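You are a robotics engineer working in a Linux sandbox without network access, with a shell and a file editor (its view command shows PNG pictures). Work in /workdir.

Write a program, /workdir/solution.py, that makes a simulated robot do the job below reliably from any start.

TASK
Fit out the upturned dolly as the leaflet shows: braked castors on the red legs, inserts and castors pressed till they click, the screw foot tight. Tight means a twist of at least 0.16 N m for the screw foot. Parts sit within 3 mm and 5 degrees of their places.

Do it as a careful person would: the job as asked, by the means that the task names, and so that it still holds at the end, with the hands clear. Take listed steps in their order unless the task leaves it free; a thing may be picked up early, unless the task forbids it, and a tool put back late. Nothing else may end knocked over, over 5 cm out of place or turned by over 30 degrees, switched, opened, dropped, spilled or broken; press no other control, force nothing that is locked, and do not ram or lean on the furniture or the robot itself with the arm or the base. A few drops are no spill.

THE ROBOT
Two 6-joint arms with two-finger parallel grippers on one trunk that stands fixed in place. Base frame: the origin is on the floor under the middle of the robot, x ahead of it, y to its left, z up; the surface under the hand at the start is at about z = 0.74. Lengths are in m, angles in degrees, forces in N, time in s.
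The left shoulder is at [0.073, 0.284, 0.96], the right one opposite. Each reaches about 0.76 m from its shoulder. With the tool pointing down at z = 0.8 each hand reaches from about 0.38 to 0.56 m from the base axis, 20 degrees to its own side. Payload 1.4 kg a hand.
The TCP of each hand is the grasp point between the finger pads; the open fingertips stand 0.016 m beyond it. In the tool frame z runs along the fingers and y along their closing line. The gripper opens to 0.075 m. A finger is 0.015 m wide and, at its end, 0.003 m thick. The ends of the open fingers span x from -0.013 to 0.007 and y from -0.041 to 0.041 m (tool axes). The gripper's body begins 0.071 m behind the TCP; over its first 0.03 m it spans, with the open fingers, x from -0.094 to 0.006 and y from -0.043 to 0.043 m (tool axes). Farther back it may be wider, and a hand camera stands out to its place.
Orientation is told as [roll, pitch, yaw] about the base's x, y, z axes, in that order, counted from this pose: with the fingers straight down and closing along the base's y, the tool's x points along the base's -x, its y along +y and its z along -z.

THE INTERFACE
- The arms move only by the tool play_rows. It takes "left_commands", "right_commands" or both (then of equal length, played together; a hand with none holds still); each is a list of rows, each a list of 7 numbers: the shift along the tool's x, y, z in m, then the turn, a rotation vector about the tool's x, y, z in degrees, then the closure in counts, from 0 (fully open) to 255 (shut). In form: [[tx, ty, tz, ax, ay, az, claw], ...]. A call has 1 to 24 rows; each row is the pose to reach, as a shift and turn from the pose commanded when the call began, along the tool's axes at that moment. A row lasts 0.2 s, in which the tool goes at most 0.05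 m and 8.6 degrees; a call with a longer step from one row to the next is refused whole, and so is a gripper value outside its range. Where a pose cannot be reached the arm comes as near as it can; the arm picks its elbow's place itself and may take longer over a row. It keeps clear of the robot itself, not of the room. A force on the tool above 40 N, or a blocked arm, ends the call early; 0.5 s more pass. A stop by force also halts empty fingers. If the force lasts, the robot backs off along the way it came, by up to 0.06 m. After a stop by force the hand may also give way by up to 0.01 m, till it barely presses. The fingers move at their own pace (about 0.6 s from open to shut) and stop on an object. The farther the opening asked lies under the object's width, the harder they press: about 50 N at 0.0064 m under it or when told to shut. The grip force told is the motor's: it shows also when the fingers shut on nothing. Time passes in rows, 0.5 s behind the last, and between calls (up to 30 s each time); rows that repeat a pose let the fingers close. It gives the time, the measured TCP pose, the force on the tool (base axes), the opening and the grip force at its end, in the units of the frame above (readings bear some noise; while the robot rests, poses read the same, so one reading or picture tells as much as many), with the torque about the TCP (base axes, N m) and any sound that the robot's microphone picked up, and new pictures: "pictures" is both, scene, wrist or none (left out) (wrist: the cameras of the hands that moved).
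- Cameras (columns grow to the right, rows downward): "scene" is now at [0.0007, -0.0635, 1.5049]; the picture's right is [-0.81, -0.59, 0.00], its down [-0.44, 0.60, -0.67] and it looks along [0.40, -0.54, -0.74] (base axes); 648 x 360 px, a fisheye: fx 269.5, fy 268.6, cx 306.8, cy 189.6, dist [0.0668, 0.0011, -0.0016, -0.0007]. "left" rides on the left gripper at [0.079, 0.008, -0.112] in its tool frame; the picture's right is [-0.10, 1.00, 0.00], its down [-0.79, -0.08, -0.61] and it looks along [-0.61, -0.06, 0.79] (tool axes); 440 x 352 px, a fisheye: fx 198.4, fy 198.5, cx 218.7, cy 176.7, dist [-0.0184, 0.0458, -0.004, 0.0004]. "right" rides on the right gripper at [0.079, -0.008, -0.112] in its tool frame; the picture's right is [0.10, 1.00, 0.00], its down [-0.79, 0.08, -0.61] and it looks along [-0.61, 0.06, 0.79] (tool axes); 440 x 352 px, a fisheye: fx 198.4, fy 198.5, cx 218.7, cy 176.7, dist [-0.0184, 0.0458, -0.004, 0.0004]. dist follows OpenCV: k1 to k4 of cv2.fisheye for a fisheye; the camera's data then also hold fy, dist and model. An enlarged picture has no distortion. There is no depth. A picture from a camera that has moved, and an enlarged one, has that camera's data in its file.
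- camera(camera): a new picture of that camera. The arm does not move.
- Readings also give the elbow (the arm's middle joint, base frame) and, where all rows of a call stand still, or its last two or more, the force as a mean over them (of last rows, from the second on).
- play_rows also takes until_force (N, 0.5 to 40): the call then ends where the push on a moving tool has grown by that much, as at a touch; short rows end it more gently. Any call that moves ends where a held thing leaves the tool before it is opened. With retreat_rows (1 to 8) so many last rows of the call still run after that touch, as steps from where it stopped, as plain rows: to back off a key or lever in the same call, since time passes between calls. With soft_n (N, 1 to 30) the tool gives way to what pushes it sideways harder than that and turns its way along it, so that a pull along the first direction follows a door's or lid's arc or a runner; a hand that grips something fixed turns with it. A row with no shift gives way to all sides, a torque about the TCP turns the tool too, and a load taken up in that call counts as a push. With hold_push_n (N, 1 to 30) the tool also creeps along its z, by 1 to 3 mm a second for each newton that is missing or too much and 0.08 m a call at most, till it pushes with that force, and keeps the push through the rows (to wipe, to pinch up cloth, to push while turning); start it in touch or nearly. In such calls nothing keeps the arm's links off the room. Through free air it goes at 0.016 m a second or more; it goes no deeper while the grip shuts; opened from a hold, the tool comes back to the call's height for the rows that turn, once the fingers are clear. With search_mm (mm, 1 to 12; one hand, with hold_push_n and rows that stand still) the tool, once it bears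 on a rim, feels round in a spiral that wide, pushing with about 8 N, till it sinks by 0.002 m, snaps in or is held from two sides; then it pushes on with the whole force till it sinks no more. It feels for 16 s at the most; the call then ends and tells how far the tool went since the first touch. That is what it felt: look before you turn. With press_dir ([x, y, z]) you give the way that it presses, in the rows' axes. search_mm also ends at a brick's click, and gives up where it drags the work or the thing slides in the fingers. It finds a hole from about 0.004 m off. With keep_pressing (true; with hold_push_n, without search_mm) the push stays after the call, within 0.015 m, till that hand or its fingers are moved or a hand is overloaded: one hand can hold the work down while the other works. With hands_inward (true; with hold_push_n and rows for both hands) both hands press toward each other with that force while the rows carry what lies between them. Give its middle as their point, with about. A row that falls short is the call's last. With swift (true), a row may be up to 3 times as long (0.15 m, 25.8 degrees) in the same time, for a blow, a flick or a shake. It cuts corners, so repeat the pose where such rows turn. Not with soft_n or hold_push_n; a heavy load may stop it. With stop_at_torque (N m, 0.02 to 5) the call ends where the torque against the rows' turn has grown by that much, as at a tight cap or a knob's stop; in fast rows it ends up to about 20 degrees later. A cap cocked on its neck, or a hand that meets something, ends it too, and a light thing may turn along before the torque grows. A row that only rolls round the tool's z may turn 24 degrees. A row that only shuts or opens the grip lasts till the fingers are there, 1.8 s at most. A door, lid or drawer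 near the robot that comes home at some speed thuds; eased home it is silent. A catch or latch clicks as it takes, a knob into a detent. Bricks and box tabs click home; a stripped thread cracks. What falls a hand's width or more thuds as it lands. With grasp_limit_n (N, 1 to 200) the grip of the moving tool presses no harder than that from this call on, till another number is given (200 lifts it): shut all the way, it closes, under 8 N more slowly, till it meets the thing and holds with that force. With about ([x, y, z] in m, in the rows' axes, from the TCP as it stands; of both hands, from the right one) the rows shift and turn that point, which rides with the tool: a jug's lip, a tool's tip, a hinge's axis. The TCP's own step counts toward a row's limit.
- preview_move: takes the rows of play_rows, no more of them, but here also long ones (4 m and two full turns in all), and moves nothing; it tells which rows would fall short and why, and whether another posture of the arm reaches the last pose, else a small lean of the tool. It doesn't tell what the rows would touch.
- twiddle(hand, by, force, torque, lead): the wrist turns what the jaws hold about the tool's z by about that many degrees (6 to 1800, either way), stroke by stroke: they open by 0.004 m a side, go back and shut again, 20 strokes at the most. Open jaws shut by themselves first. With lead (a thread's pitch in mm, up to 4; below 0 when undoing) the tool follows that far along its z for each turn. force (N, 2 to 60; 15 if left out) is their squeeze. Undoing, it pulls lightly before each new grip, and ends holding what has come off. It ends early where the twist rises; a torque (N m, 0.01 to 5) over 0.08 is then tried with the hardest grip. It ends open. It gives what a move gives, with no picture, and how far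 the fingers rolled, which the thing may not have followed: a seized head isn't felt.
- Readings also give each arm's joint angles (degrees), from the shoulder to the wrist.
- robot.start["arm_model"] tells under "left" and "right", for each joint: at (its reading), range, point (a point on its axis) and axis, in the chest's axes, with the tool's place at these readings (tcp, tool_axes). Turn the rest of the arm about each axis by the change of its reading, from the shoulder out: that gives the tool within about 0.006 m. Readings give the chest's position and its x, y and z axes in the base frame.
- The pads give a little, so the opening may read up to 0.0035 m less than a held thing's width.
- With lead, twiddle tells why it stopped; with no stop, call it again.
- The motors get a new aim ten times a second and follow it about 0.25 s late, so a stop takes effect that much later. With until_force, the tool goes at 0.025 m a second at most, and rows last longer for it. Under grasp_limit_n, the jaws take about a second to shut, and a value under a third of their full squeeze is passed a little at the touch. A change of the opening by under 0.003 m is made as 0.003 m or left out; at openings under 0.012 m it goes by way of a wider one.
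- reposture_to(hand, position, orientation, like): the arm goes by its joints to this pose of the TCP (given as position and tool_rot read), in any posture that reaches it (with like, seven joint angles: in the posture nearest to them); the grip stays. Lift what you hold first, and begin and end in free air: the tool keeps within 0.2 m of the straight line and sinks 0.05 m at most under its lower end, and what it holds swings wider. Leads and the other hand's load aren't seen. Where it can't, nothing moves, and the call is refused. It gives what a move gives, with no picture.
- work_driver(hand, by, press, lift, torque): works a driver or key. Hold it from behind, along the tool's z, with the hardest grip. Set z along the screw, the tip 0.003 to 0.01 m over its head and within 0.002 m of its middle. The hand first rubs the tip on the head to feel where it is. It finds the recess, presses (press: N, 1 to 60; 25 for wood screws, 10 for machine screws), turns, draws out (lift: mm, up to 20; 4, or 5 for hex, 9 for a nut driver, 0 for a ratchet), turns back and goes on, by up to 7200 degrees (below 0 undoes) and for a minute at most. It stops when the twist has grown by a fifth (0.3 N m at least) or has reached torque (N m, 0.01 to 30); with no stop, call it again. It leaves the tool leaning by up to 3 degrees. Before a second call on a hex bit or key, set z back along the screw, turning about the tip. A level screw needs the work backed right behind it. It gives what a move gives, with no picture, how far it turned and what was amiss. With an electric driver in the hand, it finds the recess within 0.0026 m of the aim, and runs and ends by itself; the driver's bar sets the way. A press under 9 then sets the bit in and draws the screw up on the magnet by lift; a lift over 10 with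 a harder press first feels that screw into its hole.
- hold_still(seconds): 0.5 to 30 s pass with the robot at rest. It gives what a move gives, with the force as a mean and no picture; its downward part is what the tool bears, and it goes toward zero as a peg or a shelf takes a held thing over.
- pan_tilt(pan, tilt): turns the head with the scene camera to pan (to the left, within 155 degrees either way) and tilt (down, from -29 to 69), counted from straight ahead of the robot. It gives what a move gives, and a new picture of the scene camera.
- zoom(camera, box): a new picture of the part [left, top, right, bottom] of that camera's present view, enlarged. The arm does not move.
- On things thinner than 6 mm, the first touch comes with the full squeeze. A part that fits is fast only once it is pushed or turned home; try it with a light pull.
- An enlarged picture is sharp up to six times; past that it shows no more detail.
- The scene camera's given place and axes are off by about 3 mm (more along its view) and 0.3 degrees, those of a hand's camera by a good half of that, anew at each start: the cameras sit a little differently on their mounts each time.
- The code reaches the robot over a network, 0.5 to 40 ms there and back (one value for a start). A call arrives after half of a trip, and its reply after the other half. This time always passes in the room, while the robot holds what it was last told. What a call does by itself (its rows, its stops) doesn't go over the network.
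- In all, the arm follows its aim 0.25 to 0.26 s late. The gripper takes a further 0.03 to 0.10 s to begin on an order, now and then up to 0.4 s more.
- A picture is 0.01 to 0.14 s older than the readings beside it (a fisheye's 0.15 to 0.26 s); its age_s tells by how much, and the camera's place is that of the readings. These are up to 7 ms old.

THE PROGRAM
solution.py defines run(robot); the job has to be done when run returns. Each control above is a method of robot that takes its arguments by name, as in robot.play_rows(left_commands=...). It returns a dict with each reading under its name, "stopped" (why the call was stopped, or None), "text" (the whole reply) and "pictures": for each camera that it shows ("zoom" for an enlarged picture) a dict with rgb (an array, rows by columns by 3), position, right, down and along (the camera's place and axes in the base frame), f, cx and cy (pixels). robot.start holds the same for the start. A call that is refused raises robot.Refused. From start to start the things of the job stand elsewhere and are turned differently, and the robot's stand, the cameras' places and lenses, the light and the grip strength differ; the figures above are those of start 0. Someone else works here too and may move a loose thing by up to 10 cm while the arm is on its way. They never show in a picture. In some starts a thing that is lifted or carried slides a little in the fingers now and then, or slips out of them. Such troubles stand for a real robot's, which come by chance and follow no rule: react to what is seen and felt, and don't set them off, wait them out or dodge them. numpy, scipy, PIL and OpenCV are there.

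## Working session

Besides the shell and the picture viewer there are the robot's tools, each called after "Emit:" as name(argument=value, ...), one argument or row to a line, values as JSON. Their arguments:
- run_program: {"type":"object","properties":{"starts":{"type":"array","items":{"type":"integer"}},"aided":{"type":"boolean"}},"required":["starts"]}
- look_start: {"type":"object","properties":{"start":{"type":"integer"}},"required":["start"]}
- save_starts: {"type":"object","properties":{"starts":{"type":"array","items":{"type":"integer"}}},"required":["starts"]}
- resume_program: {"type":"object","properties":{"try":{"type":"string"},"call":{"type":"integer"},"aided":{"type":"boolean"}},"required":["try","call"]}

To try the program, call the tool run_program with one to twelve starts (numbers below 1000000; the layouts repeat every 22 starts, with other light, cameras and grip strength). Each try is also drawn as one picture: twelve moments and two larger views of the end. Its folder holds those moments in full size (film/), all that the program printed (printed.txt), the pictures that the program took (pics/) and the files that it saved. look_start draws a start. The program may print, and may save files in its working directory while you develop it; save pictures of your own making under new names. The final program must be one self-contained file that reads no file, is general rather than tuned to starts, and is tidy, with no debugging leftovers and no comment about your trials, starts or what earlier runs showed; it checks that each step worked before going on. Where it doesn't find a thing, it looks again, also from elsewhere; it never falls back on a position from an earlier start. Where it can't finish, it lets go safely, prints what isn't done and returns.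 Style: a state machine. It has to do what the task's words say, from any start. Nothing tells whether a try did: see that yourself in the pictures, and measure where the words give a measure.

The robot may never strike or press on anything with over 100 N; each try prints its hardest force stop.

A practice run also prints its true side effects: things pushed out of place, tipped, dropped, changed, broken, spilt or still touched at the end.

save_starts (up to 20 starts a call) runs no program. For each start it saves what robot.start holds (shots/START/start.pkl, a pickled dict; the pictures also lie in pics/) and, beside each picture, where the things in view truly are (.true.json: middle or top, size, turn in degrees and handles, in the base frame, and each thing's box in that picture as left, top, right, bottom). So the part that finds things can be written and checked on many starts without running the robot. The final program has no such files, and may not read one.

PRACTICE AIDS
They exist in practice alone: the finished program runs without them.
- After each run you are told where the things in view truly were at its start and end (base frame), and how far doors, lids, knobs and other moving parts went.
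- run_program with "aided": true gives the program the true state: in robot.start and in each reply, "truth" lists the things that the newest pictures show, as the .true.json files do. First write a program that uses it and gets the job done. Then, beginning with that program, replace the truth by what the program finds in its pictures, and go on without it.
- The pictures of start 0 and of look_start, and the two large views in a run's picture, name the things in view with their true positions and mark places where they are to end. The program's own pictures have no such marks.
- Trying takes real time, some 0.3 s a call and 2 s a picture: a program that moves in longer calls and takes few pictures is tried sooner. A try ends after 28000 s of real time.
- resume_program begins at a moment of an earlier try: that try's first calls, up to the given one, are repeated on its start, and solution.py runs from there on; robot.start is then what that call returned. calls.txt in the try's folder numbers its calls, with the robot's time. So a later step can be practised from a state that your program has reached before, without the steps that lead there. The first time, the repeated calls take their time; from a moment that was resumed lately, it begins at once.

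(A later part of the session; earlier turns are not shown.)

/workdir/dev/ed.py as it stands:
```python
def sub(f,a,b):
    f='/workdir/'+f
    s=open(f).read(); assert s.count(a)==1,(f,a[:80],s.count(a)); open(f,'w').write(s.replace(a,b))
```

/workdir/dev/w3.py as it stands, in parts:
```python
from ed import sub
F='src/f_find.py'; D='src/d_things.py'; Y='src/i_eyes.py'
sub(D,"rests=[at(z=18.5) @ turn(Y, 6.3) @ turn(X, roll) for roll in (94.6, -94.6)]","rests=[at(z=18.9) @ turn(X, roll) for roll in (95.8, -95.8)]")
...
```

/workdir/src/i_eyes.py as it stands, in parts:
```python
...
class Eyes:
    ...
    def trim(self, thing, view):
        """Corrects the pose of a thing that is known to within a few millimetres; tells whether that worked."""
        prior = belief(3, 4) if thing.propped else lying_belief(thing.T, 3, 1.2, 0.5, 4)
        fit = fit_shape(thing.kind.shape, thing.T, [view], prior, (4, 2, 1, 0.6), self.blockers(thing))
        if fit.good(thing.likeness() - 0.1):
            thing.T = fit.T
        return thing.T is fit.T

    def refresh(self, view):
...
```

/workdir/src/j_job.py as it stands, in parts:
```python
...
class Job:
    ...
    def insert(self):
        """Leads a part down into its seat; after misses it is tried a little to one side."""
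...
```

View /tmp/a.png

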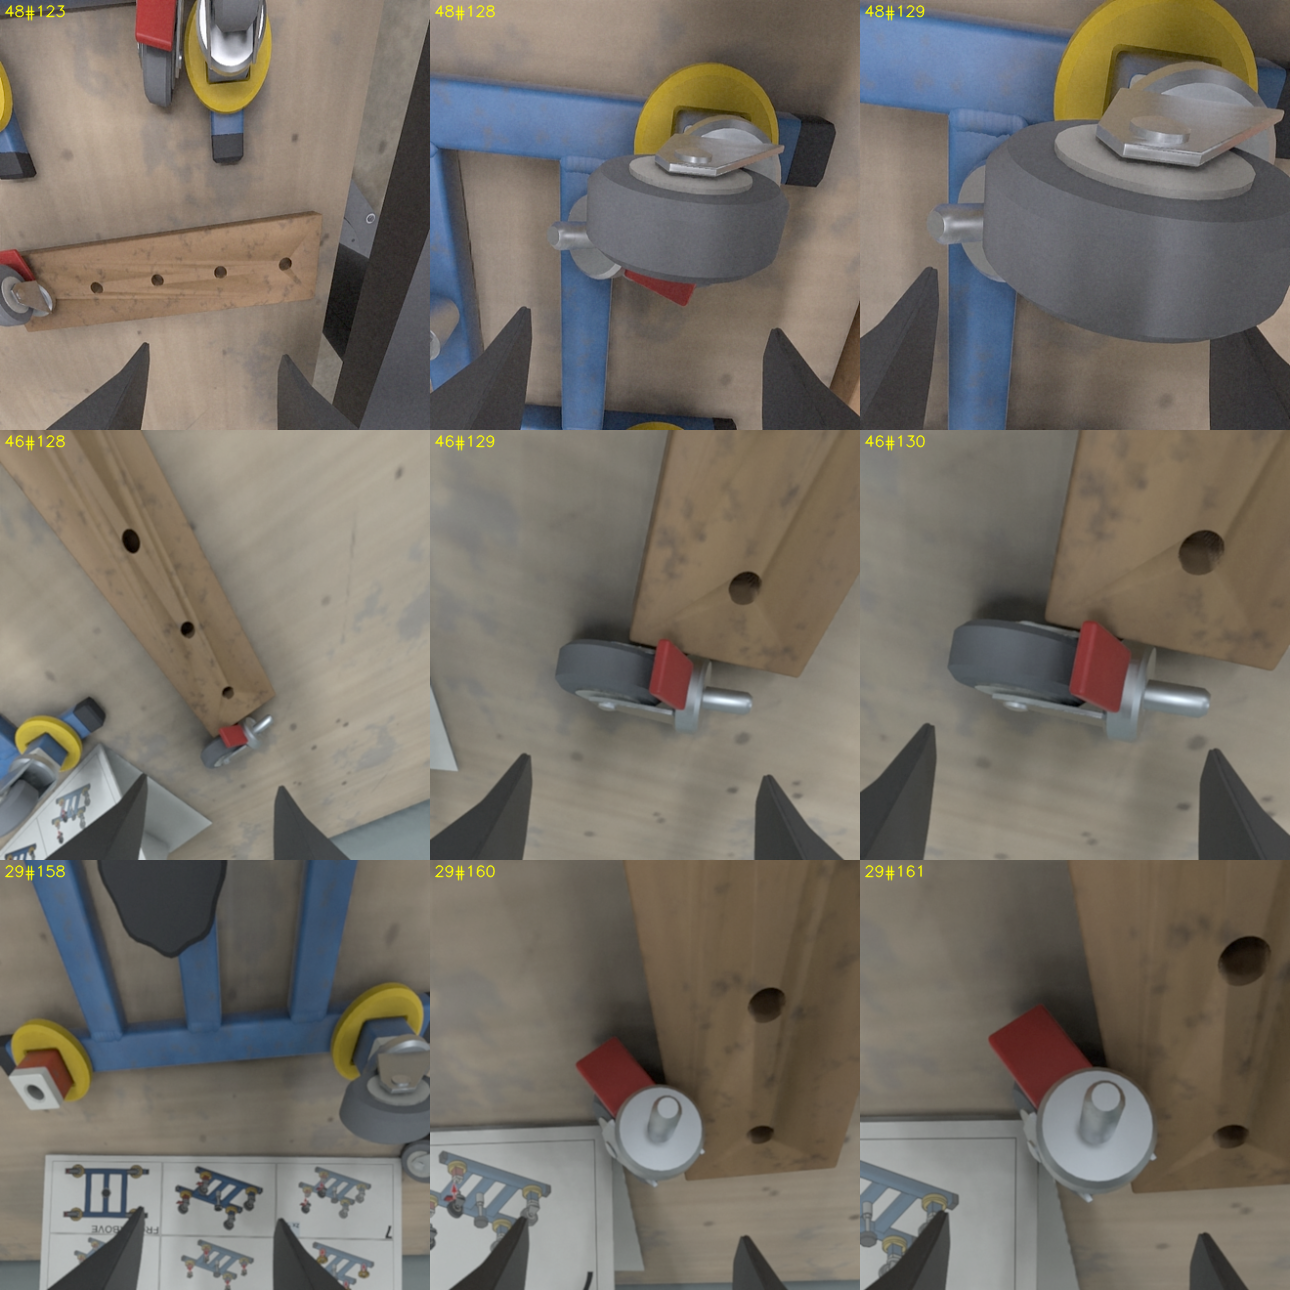

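```bash
cd /workdir; grep -n -A22 "^class Fit" src/b_vision.py; python - <<'E'
import sys; sys.path.insert(0,'dev')
from ed import sub
sub('src/i_eyes.py','''        """Corrects the pose of a thing that is known to within a few millimetres; tells whether that worked."""''','''        """Corrects the pose of a thing that is known to within a few millimetres; false if it is seen to be gone."""''')
sub('src/i_eyes.py','''        return thing.T is fit.T
''','''        return thing.T is fit.T or fit.expected < 40
''')
E
dev/build.sh log.py; python dev/lint.py
```

```text
287:class Fit:
288-    """The outcome of a fit: pose, its information matrix, and how much of the outline was found."""
289-
290-    def __init__(self, T, information, found, expected):
291-        self.T, self.information, self.found, self.expected = T, information, found, expected
292-        self.share = found / max(expected, 1)
293-
294-    def good(self, share=0.55, found=25):
295-        return self.share >= share and self.found >= found
296-
297-    def worth(self):
298-        return self.share * min(self.found, 60)
299-
300-
301-def edge_system(shape, T, view, blockers, reach):
302-    """Edge offsets in pixels, their strengths and their derivatives by a step of the shape."""
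303-    points, pixels, normals, keys = shape.outline(T, view, blockers)
304-    if len(points) == 0:
305-        return np.zeros(0), np.zeros(0), np.zeros((0, 6)), np.zeros(0)
306-    world = carry(T, points)
307-    slope = np.column_stack([dot(view.pixels(world + 1e-5 * T[:3, k]) - pixels, normals) / 1e-5
308-                             for k in range(3)])
309-    scale = np.linalg.norm(slope, axis=1) * MM
2539 solution.py
once: ['Image', '__getattr__', '_shaken', 'check', 'choose', 'grasp', 'persistent_id', 'persistent_load', 'plug', 'poke', 'press', 'recover', 'release', 'survey', 't0', 'tighten', 'traceback']
undefined: ['e', 'trouble']
unused in _logged {'t0'}
unused in persistent_id {'s'}
unused in find_class {'s'}
attr never read set()
```

Emit:
run_program(
  starts=[20,21,63,47,49,50,51,52,53,54,55,56],
)

```text
start 20: the program ran to its end; ended at 1495 s after 744 calls; force stops 0; side effects: none; picture: runs/045_start20/film.png
truly, at the start (base frame, m): end buffer middle [0.23, -0.752, 0.752], turned -96.0 degrees; bumper ring middle [0.242, 0.011, 0.748], turned -117.0 degrees; end buffer middle [0.294, -0.765, 0.752], turned 107.0 degrees; bumper ring middle [0.334, 0.033, 0.748], turned -123.0 degrees; end buffer middle [0.357, -0.721, 0.752], turned -84.0 degrees; bumper ring middle [0.401, -0.057, 0.748], turned -102.0 degrees; end buffer middle [0.327, -0.603, 0.752], turned 91.0 degrees; bumper ring middle [0.573, 0.002, 0.748], turned -90.0 degrees; leg insert middle [0.222, -0.564, 0.756], turned -66.0 degrees; plain castor middle [0.256, -0.176, 0.792], turned -88.0 degrees; leg insert middle [0.213, -0.626, 0.756], turned -79.0 degrees; plain castor middle [0.442, -0.169, 0.792], turned -88.0 degrees; leg insert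 middle [0.335, -0.648, 0.756], turned -97.0 degrees; braked castor middle [0.318, -0.177, 0.792], turned -88.0 degrees; leg insert middle [0.42, -0.665, 0.756], turned -68.0 degrees; braked castor middle [0.504, -0.17, 0.792], turned -88.0 degrees
truly, at the end (base frame, m): end buffer middle [0.46, -0.587, 0.752], turned 90.0 degrees; bumper ring middle [0.28, -0.549, 0.773], turned -180.0 degrees; end buffer middle [0.28, -0.588, 0.752], turned 90.0 degrees; bumper ring middle [0.459, -0.305, 0.773], turned -180.0 degrees; end buffer middle [0.279, -0.266, 0.752], turned -90.0 degrees; bumper ring middle [0.278, -0.305, 0.773], turned 90.0 degrees; end buffer middle [0.459, -0.265, 0.752], turned -90.0 degrees; bumper ring middle [0.459, -0.548, 0.773], turned -90.0 degrees; leg insert middle [0.459, -0.304, 0.799], turned -180.0 degrees; plain castor middle [0.459, -0.315, 0.838], turned -90.0 degrees; plain castor middle [0.279, -0.315, 0.838], turned -90.0 degrees; leg insert middle [0.279, -0.305, 0.799], turned -180.0 degrees; braked castor middle [0.28, -0.563, 0.838], turned -89.0 degrees; leg insert middle [0.459, -0.548, 0.799], turned 0.0 degrees; braked castor middle [0.46, -0.562, 0.838], turned -89.0 degrees; screw foot middle [0.369, -0.427, 0.82], turned 0.0 degrees
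The dolly is fitted out.

start 21: the program ran to its end; ended at 1264 s after 639 calls; force stops 0; side effects: none; picture: runs/045_start21/film.png
truly, at the start (base frame, m): end buffer middle [0.279, -0.604, 0.752], turned -89.0 degrees; bumper ring middle [0.251, -0.017, 0.748], turned -98.0 degrees; end buffer middle [0.256, -0.736, 0.752], turned 91.0 degrees; bumper ring middle [0.33, 0.032, 0.748], turned -82.0 degrees; end buffer middle [0.495, -0.61, 0.752], turned -127.0 degrees; bumper ring middle [0.418, 0.014, 0.748], turned -84.0 degrees; end buffer middle [0.4, -0.742, 0.752], turned 72.0 degrees; bumper ring middle [0.502, -0.045, 0.748], turned -79.0 degrees; leg insert middle [0.345, -0.717, 0.756], turned -98.0 degrees; plain castor middle [0.262, -0.143, 0.792], turned -91.0 degrees; leg insert middle [0.313, -0.666, 0.756], turned -63.0 degrees; plain castor middle [0.448, -0.145, 0.792], turned -91.0 degrees; leg insert middle [0.4, -0.605, 0.756], turned -67.0 degrees; braked castor middle [0.324, -0.147, 0.792], turned -91.0 degrees; leg insert middle [0.438, -0.681, 0.756], turned -59.0 degrees; braked castor middle [0.51, -0.149, 0.792], turned -91.0 degrees
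truly, at the end (base frame, m): end buffer middle [0.278, -0.591, 0.752], turned 90.0 degrees; bumper ring middle [0.28, -0.308, 0.773], turned 89.0 degrees; end buffer middle [0.458, -0.592, 0.752], turned 89.0 degrees; bumper ring middle [0.46, -0.309, 0.773], turned 89.0 degrees; end buffer middle [0.281, -0.268, 0.752], turned -91.0 degrees; bumper ring middle [0.279, -0.551, 0.773], turned 179.0 degrees; end buffer middle [0.461, -0.27, 0.752], turned -90.0 degrees; bumper ring middle [0.458, -0.552, 0.773], turned 0.0 degrees; leg insert middle [0.278, -0.551, 0.799], turned -91.0 degrees; plain castor middle [0.28, -0.318, 0.838], turned -91.0 degrees; leg insert middle [0.28, -0.307, 0.799], turned 180.0 degrees; plain castor middle [0.46, -0.319, 0.838], turned -90.0 degrees; leg insert middle [0.46, -0.309, 0.799], turned 180.0 degrees; braked castor middle [0.279, -0.565, 0.838], turned -89.0 degrees; leg insert middle [0.458, -0.553, 0.799], turned -91.0 degrees; braked castor middle [0.458, -0.567, 0.838], turned -90.0 degrees
The dolly is fitted out.

start 63: the program ran to its end; ended at 1401 s after 699 calls; force stops 0; side effects: none; picture: runs/045_start63/film.png
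truly, at the start (base frame, m): end buffer middle [0.222, -0.703, 0.752], turned -80.0 degrees; bumper ring middle [0.235, 0.022, 0.748], turned -125.0 degrees; end buffer middle [0.304, -0.786, 0.752], turned 71.0 degrees; bumper ring middle [0.334, 0.005, 0.748], turned -84.0 degrees; end buffer middle [0.373, -0.737, 0.752], turned -114.0 degrees; bumper ring middle [0.417, -0.004, 0.748], turned -81.0 degrees; end buffer middle [0.435, -0.718, 0.752], turned 70.0 degrees; bumper ring middle [0.624, -0.037, 0.748], turned -81.0 degrees; leg insert middle [0.262, -0.598, 0.756], turned -95.0 degrees; plain castor middle [0.281, -0.123, 0.792], turned -91.0 degrees; leg insert middle [0.333, -0.588, 0.756], turned -118.0 degrees; plain castor middle [0.467, -0.126, 0.792], turned -91.0 degrees; leg insert middle [0.444, -0.595, 0.756], turned -62.0 degrees; braked castor middle [0.343, -0.127, 0.792], turned -91.0 degrees; leg insert middle [0.52, -0.558, 0.756], turned -81.0 degrees; braked castor middle [0.529, -0.13, 0.792], turned -91.0 degrees
truly, at the end (base frame, m): end buffer middle [0.459, -0.574, 0.752], turned 90.0 degrees; bumper ring middle [0.278, -0.535, 0.773], turned 90.0 degrees; end buffer middle [0.279, -0.573, 0.752], turned 90.0 degrees; bumper ring middle [0.459, -0.291, 0.773], turned -179.0 degrees; end buffer middle [0.28, -0.251, 0.752], turned -90.0 degrees; bumper ring middle [0.279, -0.291, 0.773], turned -180.0 degrees; end buffer middle [0.46, -0.251, 0.752], turned -90.0 degrees; bumper ring middle [0.458, -0.535, 0.773], turned -91.0 degrees; leg insert middle [0.46, -0.291, 0.799], turned 90.0 degrees; plain castor middle [0.28, -0.301, 0.838], turned -91.0 degrees; leg insert middle [0.279, -0.534, 0.799], turned 89.0 degrees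; plain castor middle [0.46, -0.301, 0.838], turned -90.0 degrees; leg insert middle [0.28, -0.29, 0.799], turned 180.0 degrees; braked castor middle [0.279, -0.548, 0.838], turned -89.0 degrees; leg insert middle [0.459, -0.535, 0.799], turned 180.0 degrees; braked castor middle [0.459, -0.549, 0.838], turned -90.0 degrees
The dolly is fitted out.

start 47: the program ran to its end; ended at 1437 s after 696 calls; force stops 0; side effects: none; picture: runs/045_start47/film.png
truly, at the start (base frame, m): end buffer middle [0.228, -0.708, 0.752], turned -70.0 degrees; bumper ring middle [0.249, 0.014, 0.748], turned -92.0 degrees; end buffer middle [0.343, -0.787, 0.752], turned 73.0 degrees; bumper ring middle [0.333, 0.02, 0.748], turned -81.0 degrees; end buffer middle [0.345, -0.717, 0.752], turned -112.0 degrees; bumper ring middle [0.429, 0.012, 0.748], turned -92.0 degrees; end buffer middle [0.445, -0.73, 0.752], turned 116.0 degrees; bumper ring middle [0.582, -0.11, 0.748], turned -111.0 degrees; leg insert middle [0.292, -0.611, 0.756], turned -120.0 degrees; plain castor middle [0.242, -0.144, 0.792], turned -85.0 degrees; leg insert middle [0.222, -0.634, 0.756], turned -70.0 degrees; plain castor middle [0.427, -0.128, 0.792], turned -85.0 degrees; leg insert middle [0.354, -0.652, 0.756], turned -111.0 degrees; braked castor middle [0.304, -0.142, 0.792], turned -85.0 degrees; leg insert middle [0.484, -0.655, 0.756], turned -80.0 degrees; braked castor middle [0.489, -0.126, 0.792], turned -85.0 degrees
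truly, at the end (base frame, m): end buffer middle [0.458, -0.591, 0.752], turned 90.0 degrees; bumper ring middle [0.278, -0.55, 0.773], turned 179.0 degrees; end buffer middle [0.281, -0.267, 0.752], turned -91.0 degrees; bumper ring middle [0.28, -0.307, 0.773], turned 179.0 degrees; end buffer middle [0.461, -0.268, 0.752], turned -90.0 degrees; bumper ring middle [0.46, -0.308, 0.773], turned 180.0 degrees; end buffer middle [0.278, -0.59, 0.752], turned 90.0 degrees; bumper ring middle [0.458, -0.552, 0.773], turned -1.0 degrees; leg insert middle [0.28, -0.306, 0.799], turned 90.0 degrees; plain castor middle [0.28, -0.317, 0.838], turned -91.0 degrees; leg insert middle [0.278, -0.55, 0.799], turned 179.0 degrees; plain castor middle [0.46, -0.318, 0.838], turned -90.0 degrees; leg insert middle [0.46, -0.308, 0.799], turned -91.0 degrees; braked castor middle [0.278, -0.564, 0.838], turned -89.0 degrees; leg insert middle [0.458, -0.552, 0.799], turned -91.0 degrees; braked castor middle [0.458, -0.566, 0.838], turned -90.0 degrees
carry: the arm was stopped (stopped in row 19 (right hand): the held thing left the tool; the commanded pose is now the measured one)
The dolly is fitted out.

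start 49: the program ran to its end; ended at 1364 s after 675 calls; force stops 0; side effects: none; picture: runs/045_start49/film.png
truly, at the start (base frame, m): end buffer middle [0.256, -0.72, 0.752], turned -103.0 degrees; bumper ring middle [0.24, -0.007, 0.748], turned -119.0 degrees; end buffer middle [0.314, -0.75, 0.752], turned 94.0 degrees; bumper ring middle [0.343, -0.022, 0.748], turned -95.0 degrees; end buffer middle [0.361, -0.702, 0.752], turned -104.0 degrees; bumper ring middle [0.428, -0.052, 0.748], turned -88.0 degrees; end buffer middle [0.423, -0.715, 0.752], turned 70.0 degrees; bumper ring middle [0.581, -0.067, 0.748], turned -73.0 degrees; leg insert middle [0.246, -0.63, 0.756], turned -71.0 degrees; plain castor middle [0.241, -0.152, 0.792], turned -93.0 degrees; leg insert middle [0.334, -0.608, 0.756], turned -79.0 degrees; plain castor middle [0.427, -0.161, 0.792], turned -93.0 degrees; leg insert middle [0.436, -0.604, 0.756], turned -107.0 degrees; braked castor middle [0.303, -0.158, 0.792], turned -93.0 degrees; leg insert middle [0.54, -0.569, 0.756], turned -54.0 degrees; braked castor middle [0.488, -0.167, 0.792], turned -93.0 degrees
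truly, at the end (base frame, m): end buffer middle [0.46, -0.58, 0.752], turned 90.0 degrees; bumper ring middle [0.28, -0.541, 0.773], turned 90.0 degrees; end buffer middle [0.28, -0.581, 0.752], turned 90.0 degrees; bumper ring middle [0.279, -0.298, 0.773], turned -180.0 degrees; end buffer middle [0.28, -0.258, 0.752], turned -90.0 degrees; bumper ring middle [0.459, -0.297, 0.773], turned 90.0 degrees; end buffer middle [0.459, -0.258, 0.752], turned -89.0 degrees; bumper ring middle [0.46, -0.541, 0.773], turned 90.0 degrees; leg insert middle [0.28, -0.541, 0.799], turned 180.0 degrees; plain castor middle [0.28, -0.308, 0.838], turned -90.0 degrees; leg insert middle [0.46, -0.297, 0.799], turned -180.0 degrees; plain castor middle [0.46, -0.308, 0.838], turned -90.0 degrees; leg insert middle [0.28, -0.297, 0.799], turned 180.0 degrees; braked castor middle [0.28, -0.555, 0.838], turned -89.0 degrees; leg insert middle [0.46, -0.541, 0.799], turned -90.0 degrees; braked castor middle [0.46, -0.555, 0.838], turned -89.0 degrees
The dolly is fitted out.

start 50: the program ran to its end; ended at 1358 s after 680 calls; force stops 0; side effects: none; picture: runs/045_start50/film.png
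truly, at the start (base frame, m): end buffer middle [0.256, -0.77, 0.752], turned -109.0 degrees; bumper ring middle [0.226, 0.01, 0.748], turned -99.0 degrees; end buffer middle [0.308, -0.774, 0.752], turned 74.0 degrees; bumper ring middle [0.323, 0.032, 0.748], turned -65.0 degrees; end buffer middle [0.37, -0.721, 0.752], turned -105.0 degrees; bumper ring middle [0.418, 0.027, 0.748], turned -63.0 degrees; end buffer middle [0.423, -0.727, 0.752], turned 50.0 degrees; bumper ring middle [0.61, -0.057, 0.748], turned -107.0 degrees; leg insert middle [0.221, -0.522, 0.756], turned -125.0 degrees; plain castor middle [0.23, -0.167, 0.792], turned -80.0 degrees; leg insert middle [0.324, -0.583, 0.756], turned -99.0 degrees; plain castor middle [0.414, -0.136, 0.792], turned -80.0 degrees; leg insert middle [0.441, -0.606, 0.756], turned -115.0 degrees; braked castor middle [0.292, -0.16, 0.792], turned -80.0 degrees; leg insert middle [0.5, -0.616, 0.756], turned -81.0 degrees; braked castor middle [0.475, -0.129, 0.792], turned -80.0 degrees
truly, at the end (base frame, m): end buffer middle [0.458, -0.591, 0.752], turned 90.0 degrees; bumper ring middle [0.278, -0.552, 0.773], turned 180.0 degrees; end buffer middle [0.278, -0.59, 0.752], turned 90.0 degrees; bumper ring middle [0.28, -0.307, 0.773], turned 180.0 degrees; end buffer middle [0.461, -0.269, 0.752], turned -90.0 degrees; bumper ring middle [0.46, -0.308, 0.773], turned 179.0 degrees; end buffer middle [0.28, -0.268, 0.752], turned -91.0 degrees; bumper ring middle [0.458, -0.552, 0.773], turned 179.0 degrees; leg insert middle [0.279, -0.551, 0.799], turned 89.0 degrees; plain castor middle [0.28, -0.318, 0.838], turned -90.0 degrees; leg insert middle [0.46, -0.308, 0.799], turned 179.0 degrees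; plain castor middle [0.46, -0.319, 0.838], turned -90.0 degrees; leg insert middle [0.28, -0.307, 0.799], turned 90.0 degrees; braked castor middle [0.279, -0.565, 0.838], turned -89.0 degrees; leg insert middle [0.459, -0.552, 0.799], turned 90.0 degrees; braked castor middle [0.458, -0.566, 0.838], turned -90.0 degrees
The dolly is fitted out.

start 51: the program ran to its end; ended at 1395 s after 721 calls; force stops 0; side effects: none; picture: runs/045_start51/film.png
truly, at the start (base frame, m): end buffer middle [0.218, -0.724, 0.752], turned -90.0 degrees; bumper ring middle [0.233, -0.031, 0.748], turned -104.0 degrees; end buffer middle [0.301, -0.732, 0.752], turned 82.0 degrees; bumper ring middle [0.314, 0.003, 0.748], turned -99.0 degrees; end buffer middle [0.48, -0.686, 0.752], turned -124.0 degrees; bumper ring middle [0.402, 0.018, 0.748], turned -85.0 degrees; end buffer middle [0.419, -0.704, 0.752], turned 51.0 degrees; bumper ring middle [0.531, 0.026, 0.748], turned -62.0 degrees; leg insert middle [0.368, -0.597, 0.756], turned -103.0 degrees; plain castor middle [0.34, -0.124, 0.792], turned -88.0 degrees; leg insert middle [0.266, -0.683, 0.756], turned -86.0 degrees; plain castor middle [0.526, -0.117, 0.792], turned -88.0 degrees; leg insert middle [0.274, -0.602, 0.756], turned -72.0 degrees; braked castor middle [0.402, -0.125, 0.792], turned -88.0 degrees; leg insert middle [0.531, -0.667, 0.756], turned -80.0 degrees; braked castor middle [0.588, -0.118, 0.792], turned -88.0 degrees
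truly, at the end (base frame, m): end buffer middle [0.28, -0.552, 0.752], turned 90.0 degrees; bumper ring middle [0.279, -0.512, 0.773], turned 90.0 degrees; end buffer middle [0.46, -0.551, 0.752], turned 90.0 degrees; bumper ring middle [0.28, -0.269, 0.773], turned 90.0 degrees; end buffer middle [0.28, -0.229, 0.752], turned -90.0 degrees; bumper ring middle [0.46, -0.269, 0.773], turned 89.0 degrees; end buffer middle [0.46, -0.229, 0.752], turned -90.0 degrees; bumper ring middle [0.459, -0.513, 0.773], turned -180.0 degrees; leg insert middle [0.28, -0.512, 0.799], turned -90.0 degrees; plain castor middle [0.28, -0.279, 0.838], turned -90.0 degrees; plain castor middle [0.46, -0.279, 0.838], turned -90.0 degrees; braked castor middle [0.28, -0.526, 0.838], turned -89.0 degrees; leg insert middle [0.46, -0.512, 0.799], turned 89.0 degrees; braked castor middle [0.46, -0.526, 0.838], turned -90.0 degrees; screw foot middle [0.37, -0.39, 0.82], turned 0.0 degrees; dolly frame middle [0.37, -0.39, 0.772], turned -90.0 degrees
The dolly is fitted out.

start 52: the program ran to its end; ended at 1918 s after 812 calls; force stops 0; side effects: none; picture: runs/045_start52/film.png
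truly, at the start (base frame, m): end buffer middle [0.241, -0.734, 0.752], turned -64.0 degrees; bumper ring middle [0.243, -0.022, 0.748], turned -100.0 degrees; end buffer middle [0.304, -0.719, 0.752], turned 110.0 degrees; bumper ring middle [0.332, 0.013, 0.748], turned -90.0 degrees; end buffer middle [0.319, -0.774, 0.752], turned -79.0 degrees; bumper ring middle [0.405, 0.027, 0.748], turned -92.0 degrees; end buffer middle [0.41, -0.718, 0.752], turned 90.0 degrees; bumper ring middle [0.513, -0.029, 0.748], turned -100.0 degrees; leg insert middle [0.272, -0.579, 0.756], turned -92.0 degrees; plain castor middle [0.251, -0.13, 0.792], turned -90.0 degrees; leg insert middle [0.313, -0.638, 0.756], turned -84.0 degrees; plain castor middle [0.437, -0.13, 0.792], turned -90.0 degrees; leg insert middle [0.407, -0.611, 0.756], turned -74.0 degrees; braked castor middle [0.313, -0.133, 0.792], turned -90.0 degrees; leg insert middle [0.408, -0.656, 0.756], turned -90.0 degrees; braked castor middle [0.499, -0.134, 0.792], turned -90.0 degrees
truly, at the end (base frame, m): end buffer middle [0.279, -0.574, 0.752], turned 90.0 degrees; bumper ring middle [0.279, -0.535, 0.773], turned 90.0 degrees; end buffer middle [0.459, -0.575, 0.752], turned 90.0 degrees; bumper ring middle [0.28, -0.291, 0.773], turned 90.0 degrees; end buffer middle [0.281, -0.252, 0.752], turned -90.0 degrees; bumper ring middle [0.461, -0.292, 0.773], turned 89.0 degrees; end buffer middle [0.461, -0.252, 0.752], turned -90.0 degrees; bumper ring middle [0.459, -0.536, 0.773], turned -91.0 degrees; leg insert middle [0.281, -0.291, 0.799], turned 179.0 degrees; plain castor middle [0.281, -0.301, 0.838], turned -90.0 degrees; leg insert middle [0.461, -0.292, 0.799], turned 180.0 degrees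; plain castor middle [0.461, -0.302, 0.838], turned -91.0 degrees; leg insert middle [0.279, -0.535, 0.799], turned 180.0 degrees; braked castor middle [0.28, -0.548, 0.838], turned -89.0 degrees; leg insert middle [0.459, -0.536, 0.799], turned 180.0 degrees; braked castor middle [0.459, -0.549, 0.838], turned -90.0 degrees
grasp: the fingers have missed the plain castor
grasp: the fingers do not get round the plain castor
The dolly is fitted out.

start 53: the program ran to its end; ended at 1375 s after 700 calls; force stops 0; side effects: none; picture: runs/045_start53/film.png
truly, at the start (base frame, m): end buffer middle [0.228, -0.737, 0.752], turned -95.0 degrees; bumper ring middle [0.223, 0.016, 0.748], turned -100.0 degrees; end buffer middle [0.395, -0.79, 0.752], turned 63.0 degrees; bumper ring middle [0.343, -0.003, 0.748], turned -83.0 degrees; end buffer middle [0.269, -0.607, 0.752], turned -93.0 degrees; bumper ring middle [0.42, -0.021, 0.748], turned -88.0 degrees; end buffer middle [0.307, -0.748, 0.752], turned 71.0 degrees; bumper ring middle [0.629, -0.051, 0.748], turned -72.0 degrees; leg insert middle [0.202, -0.632, 0.756], turned -103.0 degrees; plain castor middle [0.224, -0.16, 0.792], turned -86.0 degrees; leg insert middle [0.251, -0.67, 0.756], turned -93.0 degrees; plain castor middle [0.41, -0.146, 0.792], turned -86.0 degrees; leg insert middle [0.454, -0.602, 0.756], turned -73.0 degrees; braked castor middle [0.287, -0.159, 0.792], turned -86.0 degrees; leg insert middle [0.376, -0.685, 0.756], turned -60.0 degrees; braked castor middle [0.472, -0.144, 0.792], turned -86.0 degrees
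truly, at the end (base frame, m): end buffer middle [0.461, -0.27, 0.752], turned -91.0 degrees; bumper ring middle [0.457, -0.554, 0.773], turned 88.0 degrees; end buffer middle [0.281, -0.267, 0.752], turned -91.0 degrees; bumper ring middle [0.28, -0.307, 0.773], turned 179.0 degrees; end buffer middle [0.276, -0.59, 0.752], turned 89.0 degrees; bumper ring middle [0.46, -0.31, 0.773], turned -91.0 degrees; end buffer middle [0.456, -0.592, 0.752], turned 89.0 degrees; bumper ring middle [0.277, -0.55, 0.773], turned 179.0 degrees; leg insert middle [0.277, -0.551, 0.799], turned -91.0 degrees; plain castor middle [0.46, -0.32, 0.838], turned -91.0 degrees; leg insert middle [0.46, -0.309, 0.799], turned 89.0 degrees; plain castor middle [0.28, -0.317, 0.838], turned -91.0 degrees; leg insert middle [0.28, -0.307, 0.799], turned 179.0 degrees; braked castor middle [0.277, -0.564, 0.838], turned -90.0 degrees; leg insert middle [0.457, -0.553, 0.799], turned -91.0 degrees; braked castor middle [0.457, -0.567, 0.838], turned -91.0 degrees
The dolly is fitted out.

start 54: the program ran to its end; ended at 1375 s after 691 calls; force stops 0; side effects: none; picture: runs/045_start54/film.png
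truly, at the start (base frame, m): end buffer middle [0.215, -0.722, 0.752], turned -72.0 degrees; bumper ring middle [0.228, -0.022, 0.748], turned -108.0 degrees; end buffer middle [0.258, -0.773, 0.752], turned 101.0 degrees; bumper ring middle [0.315, -0.008, 0.748], turned -86.0 degrees; end buffer middle [0.317, -0.724, 0.752], turned -77.0 degrees; bumper ring middle [0.423, 0.005, 0.748], turned -84.0 degrees; end buffer middle [0.527, -0.724, 0.752], turned 59.0 degrees; bumper ring middle [0.608, -0.077, 0.748], turned -120.0 degrees; leg insert middle [0.354, -0.578, 0.756], turned -90.0 degrees; plain castor middle [0.237, -0.13, 0.792], turned -97.0 degrees; leg insert middle [0.216, -0.67, 0.756], turned -128.0 degrees; plain castor middle [0.421, -0.153, 0.792], turned -97.0 degrees; leg insert middle [0.301, -0.655, 0.756], turned -96.0 degrees; braked castor middle [0.298, -0.141, 0.792], turned -97.0 degrees; leg insert middle [0.378, -0.67, 0.756], turned -55.0 degrees; braked castor middle [0.482, -0.164, 0.792], turned -97.0 degrees
truly, at the end (base frame, m): end buffer middle [0.46, -0.579, 0.752], turned 90.0 degrees; bumper ring middle [0.459, -0.539, 0.773], turned 90.0 degrees; end buffer middle [0.28, -0.579, 0.752], turned 90.0 degrees; bumper ring middle [0.458, -0.296, 0.773], turned -180.0 degrees; end buffer middle [0.278, -0.257, 0.752], turned -89.0 degrees; bumper ring middle [0.278, -0.297, 0.773], turned 90.0 degrees; end buffer middle [0.458, -0.256, 0.752], turned -88.0 degrees; bumper ring middle [0.279, -0.54, 0.773], turned 90.0 degrees; leg insert middle [0.459, -0.296, 0.799], turned -180.0 degrees; plain castor middle [0.279, -0.307, 0.838], turned -90.0 degrees; plain castor middle [0.459, -0.306, 0.838], turned -90.0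 degrees; leg insert middle [0.28, -0.54, 0.799], turned -180.0 degrees; braked castor middle [0.28, -0.554, 0.838], turned -88.0 degrees; leg insert middle [0.46, -0.54, 0.799], turned 0.0 degrees; braked castor middle [0.46, -0.553, 0.838], turned -90.0 degrees; screw foot middle [0.369, -0.418, 0.82], turned 0.0 degrees
The dolly is fitted out.

start 55: the program ran to its end; ended at 1254 s after 311 calls; force stops 0; side effects: none; picture: runs/045_start55/film.png
truly, at the start (base frame, m): end buffer middle [0.215, -0.707, 0.752], turned -77.0 degrees; bumper ring middle [0.239, -0.07, 0.748], turned -87.0 degrees; end buffer middle [0.27, -0.757, 0.752], turned 115.0 degrees; bumper ring middle [0.321, -0.027, 0.748], turned -113.0 degrees; end buffer middle [0.368, -0.707, 0.752], turned -72.0 degrees; bumper ring middle [0.413, 0.012, 0.748], turned -94.0 degrees; end buffer middle [0.494, -0.719, 0.752], turned 55.0 degrees; bumper ring middle [0.554, -0.03, 0.748], turned -49.0 degrees; leg insert middle [0.217, -0.639, 0.756], turned -100.0 degrees; plain castor middle [0.253, -0.18, 0.792], turned -90.0 degrees; leg insert middle [0.345, -0.612, 0.756], turned -87.0 degrees; plain castor middle [0.439, -0.179, 0.792], turned -90.0 degrees; leg insert middle [0.414, -0.605, 0.756], turned -103.0 degrees; braked castor middle [0.315, -0.183, 0.792], turned -90.0 degrees; leg insert middle [0.499, -0.617, 0.756], turned -57.0 degrees; braked castor middle [0.501, -0.182, 0.792], turned -90.0 degrees
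truly, at the end (base frame, m): end buffer middle [0.458, -0.591, 0.752], turned 90.0 degrees; bumper ring middle [0.239, -0.07, 0.748], turned -87.0 degrees; end buffer middle [0.278, -0.59, 0.752], turned 89.0 degrees; bumper ring middle [0.321, -0.027, 0.748], turned -113.0 degrees; end buffer middle [0.549, -0.203, 0.752], turned 6.0 degrees; bumper ring middle [0.413, 0.012, 0.748], turned -94.0 degrees; end buffer middle [0.46, -0.268, 0.752], turned -90.0 degrees; bumper ring middle [0.554, -0.03, 0.748], turned -49.0 degrees; leg insert middle [0.217, -0.639, 0.756], turned -100.0 degrees; plain castor middle [0.253, -0.18, 0.792], turned -90.0 degrees; leg insert middle [0.345, -0.612, 0.756], turned -87.0 degrees; plain castor middle [0.439, -0.179, 0.792], turned -90.0 degrees; leg insert middle [0.414, -0.605, 0.756], turned -103.0 degrees; braked castor middle [0.315, -0.183, 0.792], turned -90.0 degrees; leg insert middle [0.499, -0.617, 0.756], turned -57.0 degrees; braked castor middle [0.501, -0.182, 0.792], turned -90.0 degrees
carry: the arm was stopped (stopped in row 5 (right hand): the held thing left the tool; the commanded pose is now the measured one)
Not done: end buffer at the blue corner 1, screw foot at the middle boss, bumper ring at the blue corner 1, bumper ring at the blue corner 2, bumper ring at the red corner 1, bumper ring at the red corner 2, leg insert at the blue corner 1, leg insert at the blue corner 2, leg insert at the red corner 1, leg insert at the red corner 2, plain castor at the blue corner 1, plain castor at the blue corner 2, braked castor at the red corner 1, braked castor at the red corner 2

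start 56: the program ran to its end; ended at 1408 s after 705 calls; force stops 0; side effects: none; picture: runs/045_start56/film.png
truly, at the start (base frame, m): end buffer middle [0.237, -0.715, 0.752], turned -97.0 degrees; bumper ring middle [0.23, 0.02, 0.748], turned -85.0 degrees; end buffer middle [0.369, -0.791, 0.752], turned 72.0 degrees; bumper ring middle [0.308, -0.033, 0.748], turned -88.0 degrees; end buffer middle [0.321, -0.769, 0.752], turned -102.0 degrees; bumper ring middle [0.398, 0.005, 0.748], turned -114.0 degrees; end buffer middle [0.312, -0.718, 0.752], turned 79.0 degrees; bumper ring middle [0.541, -0.021, 0.748], turned -56.0 degrees; leg insert middle [0.272, -0.594, 0.756], turned -121.0 degrees; plain castor middle [0.226, -0.15, 0.792], turned -86.0 degrees; leg insert middle [0.387, -0.706, 0.756], turned -68.0 degrees; plain castor middle [0.412, -0.136, 0.792], turned -86.0 degrees; leg insert middle [0.266, -0.652, 0.756], turned -56.0 degrees; braked castor middle [0.288, -0.149, 0.792], turned -86.0 degrees; leg insert middle [0.429, -0.638, 0.756], turned -59.0 degrees; braked castor middle [0.474, -0.134, 0.792], turned -86.0 degrees
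truly, at the end (base frame, m): end buffer middle [0.279, -0.581, 0.752], turned 90.0 degrees; bumper ring middle [0.278, -0.541, 0.773], turned 89.0 degrees; end buffer middle [0.281, -0.258, 0.752], turned -90.0 degrees; bumper ring middle [0.46, -0.299, 0.773], turned 180.0 degrees; end buffer middle [0.461, -0.258, 0.752], turned -91.0 degrees; bumper ring middle [0.281, -0.297, 0.773], turned 91.0 degrees; end buffer middle [0.459, -0.582, 0.752], turned 90.0 degrees; bumper ring middle [0.459, -0.542, 0.773], turned 89.0 degrees; plain castor middle [0.281, -0.308, 0.838], turned -90.0 degrees; leg insert middle [0.459, -0.543, 0.799], turned 0.0 degrees; plain castor middle [0.461, -0.309, 0.838], turned -91.0 degrees; braked castor middle [0.279, -0.555, 0.838], turned -89.0 degrees; leg insert middle [0.279, -0.541, 0.799], turned -1.0 degrees; braked castor middle [0.459, -0.556, 0.838], turned -90.0 degrees; screw foot middle [0.37, -0.42, 0.82], turned -45.0 degrees; dolly frame middle [0.37, -0.42, 0.772], turned -90.0 degrees
The dolly is fitted out.
```

```bash
cd /workdir; grep -n -B12 -A70 "left the tool" runs/045_start55/log.txt | grep -v "^[0-9]*-      F\|settle\|SEARCH" | cut -c1-170 | head -90
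```

```text
116-   load #39 105/0.79 x11  [ 0.76 -0.09  2.34] [ -0.52 -17.19   0.23] w 22.7
117-   load #40 108/0.86 x2  [-0.82  0.18  0.1 ] [0.53 9.22 0.19] w 22.7
118-   load #41 106/0.85 x2  [-0.06 -0.05  0.23] [0.02 0.11 0.01] w 22.7
119-LAY t=391 call=183 
120-LEAVE t=395 call=185 
121-CHOOSE t=399 call=188 
122-LOOK t=399 call=188 end buffer[ 0.4  -0.06] -> blue corner 2 cost 85 lean 30
123-   reloc #42 end buffer [ 0.4  -0.06] 139/0.93 x4 [-3.1  2.2  0.1  0.4]
124-GRASP t=404 call=190 
125-   trim #43 129/0.88 x1 True [-1.14 -1.13  0.78]
127-CARRY t=414 call=195 
128:   ! 198 play_rows ['heard: thud', 'stopped in row 5 (right hand): the held thing left the tool; the commanded pose is now the measured one']
129:>>> carry: the arm was stopped (stopped in row 5 (right hand): the held thing left the tool; the commanded pose is now the measured one)
130-RECOVER t=428 call=199 
132-   parts #44 missing [0, 0, 0, 0, 0, 0]
134-CHOOSE t=437 call=204 
135-LOOK t=437 call=204 end buffer[ 0.49 -0.73] -> [ 0.22 -0.71] cost 222 lean 30
136-   reloc #45 end buffer [ 0.49 -0.73] 127/0.99 x4 [-1.5  2.4 -0.4  0.9]
137-GRASP t=467 call=208 
138-   trim #46 127/0.98 x1 True [-0.42  1.75 -0.16]
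140-CARRY t=478 call=214 
141-   load #47 68/0.99 x2  [-1.45 -0.18  1.03] [-0.1  -0.    0.16] w 27.9
142-LAY t=483 call=216 
143-LEAVE t=486 call=218 
144-CHOOSE t=491 call=221 
145-LOOK t=491 call=221 end buffer[ 0.22 -0.71] -> blue corner 2 cost 114 lean 30
146-   reloc #48 end buffer [ 0.22 -0.71] 117/0.78 x4 [-1.2  0.3  0.   0.9]
147-GRASP t=500 call=225 
148-   trim #49 113/0.77 x1 True [-2.04 -0.2   0.14]
150-CARRY t=510 call=230 
151-   load #50 104/0.85 x2  [ 0.48 -0.19  0.52] [ 0.27 -0.73 -0.19] w 22.7
152-   dolly #50 54/0.96 x1 [-0.78  0.4   0.06] local [ 0.1   1.56 -1.09]
153-PLUG t=524 call=234 
154-   dolly #51 64/0.98 x1 [-0.39  0.    0.02] local [ 0.18  0.47 -0.37]
162-PRESS t=537 call=243 
164-RELEASE t=539 call=244 twist -0.02
165-CHECK t=544 call=247 
166-   dolly #52 64/1.00 x1 [-0.36  0.62  0.05] local [-0.07  0.39  0.04]
167-   seated #52 end buffer 66/0.97 x1 [-0.75  0.51  0.06 -0.14 -0.12 -0.6 ] 
168-CHOOSE t=548 call=249 
170-   parts #53 missing [0, 0, 0, 0, 0, 1]
172-   parts #54 missing [0, 0, 0, 0, 0, 0]
174-CHOOSE t=582 call=253 
176-   parts #55 missing [0, 0, 0, 0, 0, 1]
178-   parts #56 missing [0, 0, 0, 0, 0, 1]
180-   reloc #57 braked castor [ 0.31 -0.18] 210/0.58 x3 [ 1.2 -1.7 -0.7  0.6]
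181-   parts #57 missing [0, 0, 0, 0, 0, 1]
183-   parts #58 missing [0, 0, 0, 0, 0, 1]
185-   parts #59 missing [0, 0, 0, 0, 0, 0]
187-CHOOSE t=726 call=264 
189-   parts #60 missing [0, 0, 0, 0, 0, 0]
191-CHOOSE t=739 call=266 
193-   parts #61 missing [0, 0, 0, 0, 0, 1]
195-   reloc #62 plain castor [ 0.44 -0.18] 100/0.32 x4 None
196-   parts #62 missing [0, 1, 0, 0, 0, 1]
198-   reloc #63 braked castor [ 0.31 -0.18] 180/0.46 x4 [ 0.3 -1.3  1.1  1.5]
199-   reloc #63 plain castor [ 0.25 -0.18] 123/0.50 x4 [ 1.1  0.9 -0.5  2.9]
```

```bash
cd /workdir; grep -n -B14 -A75 "missed the plain" runs/045_start52/log.txt | grep -v "^[0-9]*-      F\|settle\|SEARCH\|   dolly\|CHOOSE" | cut -c1-170 | head -70; grep -B6 -A16 "left the tool" runs/045_start47/log.txt | grep  "LOOK\|FOUND" | cut -c1-170
```

```text
483-   parts #127 missing [0, 0, 0, 0, 0, 0]
486-LOOK t=1512 call=639 plain castor[ 0.31 -0.03] -> [0.27 0.03] cost 337 lean 6
487-   reloc #128 plain castor [ 0.31 -0.03] 124/0.37 x4 [-1.7  0.8  1.2  2.5]
489-   parts #129 missing [0, 0, 0, 0, 0, 0]
492-LOOK t=1550 call=643 plain castor[ 0.31 -0.02] -> FISH cost 235 lean 0
493-   reloc #130 plain castor [ 0.31 -0.02] 251/0.75 x4 [-1.3  1.2  0.1  1.6]
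494-GRASP t=1586 call=646 
495-   trim #131 266/0.76 x1 True [-0.18 -0.01 -0.33]
497:>>> grasp: the fingers have missed the plain castor
498-RECOVER t=1598 call=653 
500-   parts #132 missing [0, 0, 0, 0, 0, 0]
503-LOOK t=1607 call=659 plain castor[ 0.31 -0.02] -> [0.3  0.04] cost 393 lean 5
504-   reloc #133 plain castor [ 0.31 -0.02] 229/0.72 x5 [ 0.3 -0.4  2.6  1.4]
505-GRASP t=1617 call=662 
506-   trim #134 220/0.84 x1 True [ 0.24 -0.49 -0.5 ]
508->>> grasp: the fingers do not get round the plain castor
509-RECOVER t=1633 call=671 
511-   parts #135 missing [0, 0, 0, 0, 0, 0]
514-LOOK t=1641 call=677 plain castor[ 0.32 -0.02] -> FISH cost 248 lean 0
515-   reloc #136 plain castor [ 0.32 -0.02] 143/0.77 x50 [-5.  -3.4 13.8 11.4]
517-LOOK t=1660 call=679 plain castor[ 0.32 -0.02] -> [0.3  0.04] cost 477 lean 10
518-   reloc #137 plain castor [ 0.32 -0.02] 246/0.73 x5 [-1.7  0.4  0.1  2.3]
519-GRASP t=1682 call=682 
520-   trim #138 256/0.78 x1 True [-0.26 -0.02  0.28]
522-CARRY t=1701 call=693 
523-   load #139 203/0.77 x2  [-0.05 -0.9  -0.08] [ 0.59 -0.39  1.49] w 48.8
524-LAY t=1703 call=695 
525-LEAVE t=1707 call=697 
527-LOOK t=1712 call=700 plain castor[0.29 0.01] -> STAND 120 cost 284 lean 36
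528-   reloc #140 plain castor [0.29 0.01] 206/0.72 x3 [-1.6 -1.5 -0.4  0.4]
529-GRASP t=1718 call=702 
530-   trim #141 177/0.65 x1 True [-0.76  1.49  0.03]
532-CARRY t=1732 call=710 
533-   load #142 155/0.76 x2  [-0.91 -0.45  0.49] [ 0.74 -0.78  0.63] w 48.9
535-INSERT t=1740 call=713 
541-LEAVE t=1760 call=724 
543-LOOK t=1764 call=727 plain castor[ 0.47 -0.29] -> blue corner 2 cost 29 lean 0
544-   reloc #143 plain castor [ 0.47 -0.29] 215/0.80 x4 [-0.  -1.1 -0.7  0.4]
545-GRASP t=1769 call=729 
546-   trim #144 209/0.77 x1 True [ 0.09 -0.06 -0.18]
548-CARRY t=1786 call=739 
549-   load #145 185/0.83 x2  [-0.93  0.18 -1.01] [ 0.1  -1.44 -0.05] w 49.0
551-INSERT t=1792 call=742 
557-PRESS t=1806 call=750 
558-   ! 751 play_rows ['heard: snap']
560-RELEASE t=1808 call=751 twist -0.08
561-CHECK t=1812 call=754 
563-   seated #146 plain castor 197/0.74 x1 [ 0.11  0.56 -1.2   1.39 -0.37 -0.08] fast
565-LOOK t=1812 call=755 braked castor[ 0.32 -0.13] -> red corner 1 cost 1 lean 1
566-   reloc #147 braked castor [ 0.32 -0.13] 226/0.81 x4 [-0.8  0.8  1.8  0.8]
567-GRASP t=1818 call=758 
568-   trim #148 218/0.77 x1 True [-0.3  -0.26 -0.19]
570-CARRY t=1831 call=765 
571-   load #149 178/0.68 x2  [-0.27 -2.4   1.66] [3.37 0.   1.61] w 48.9
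572-   load #150 167/0.64 x11  [-0.09  0.09  0.35] [-0.09  0.15 -0.15] w 48.9
LOOK t=1008 call=453 bumper ring[ 0.37 -0.05] -> red corner 2 cost 0 lean 0
LOOK t=1040 call=470 bumper ring[ 0.51 -0.38] -> red corner 2 cost 39 lean 0
```

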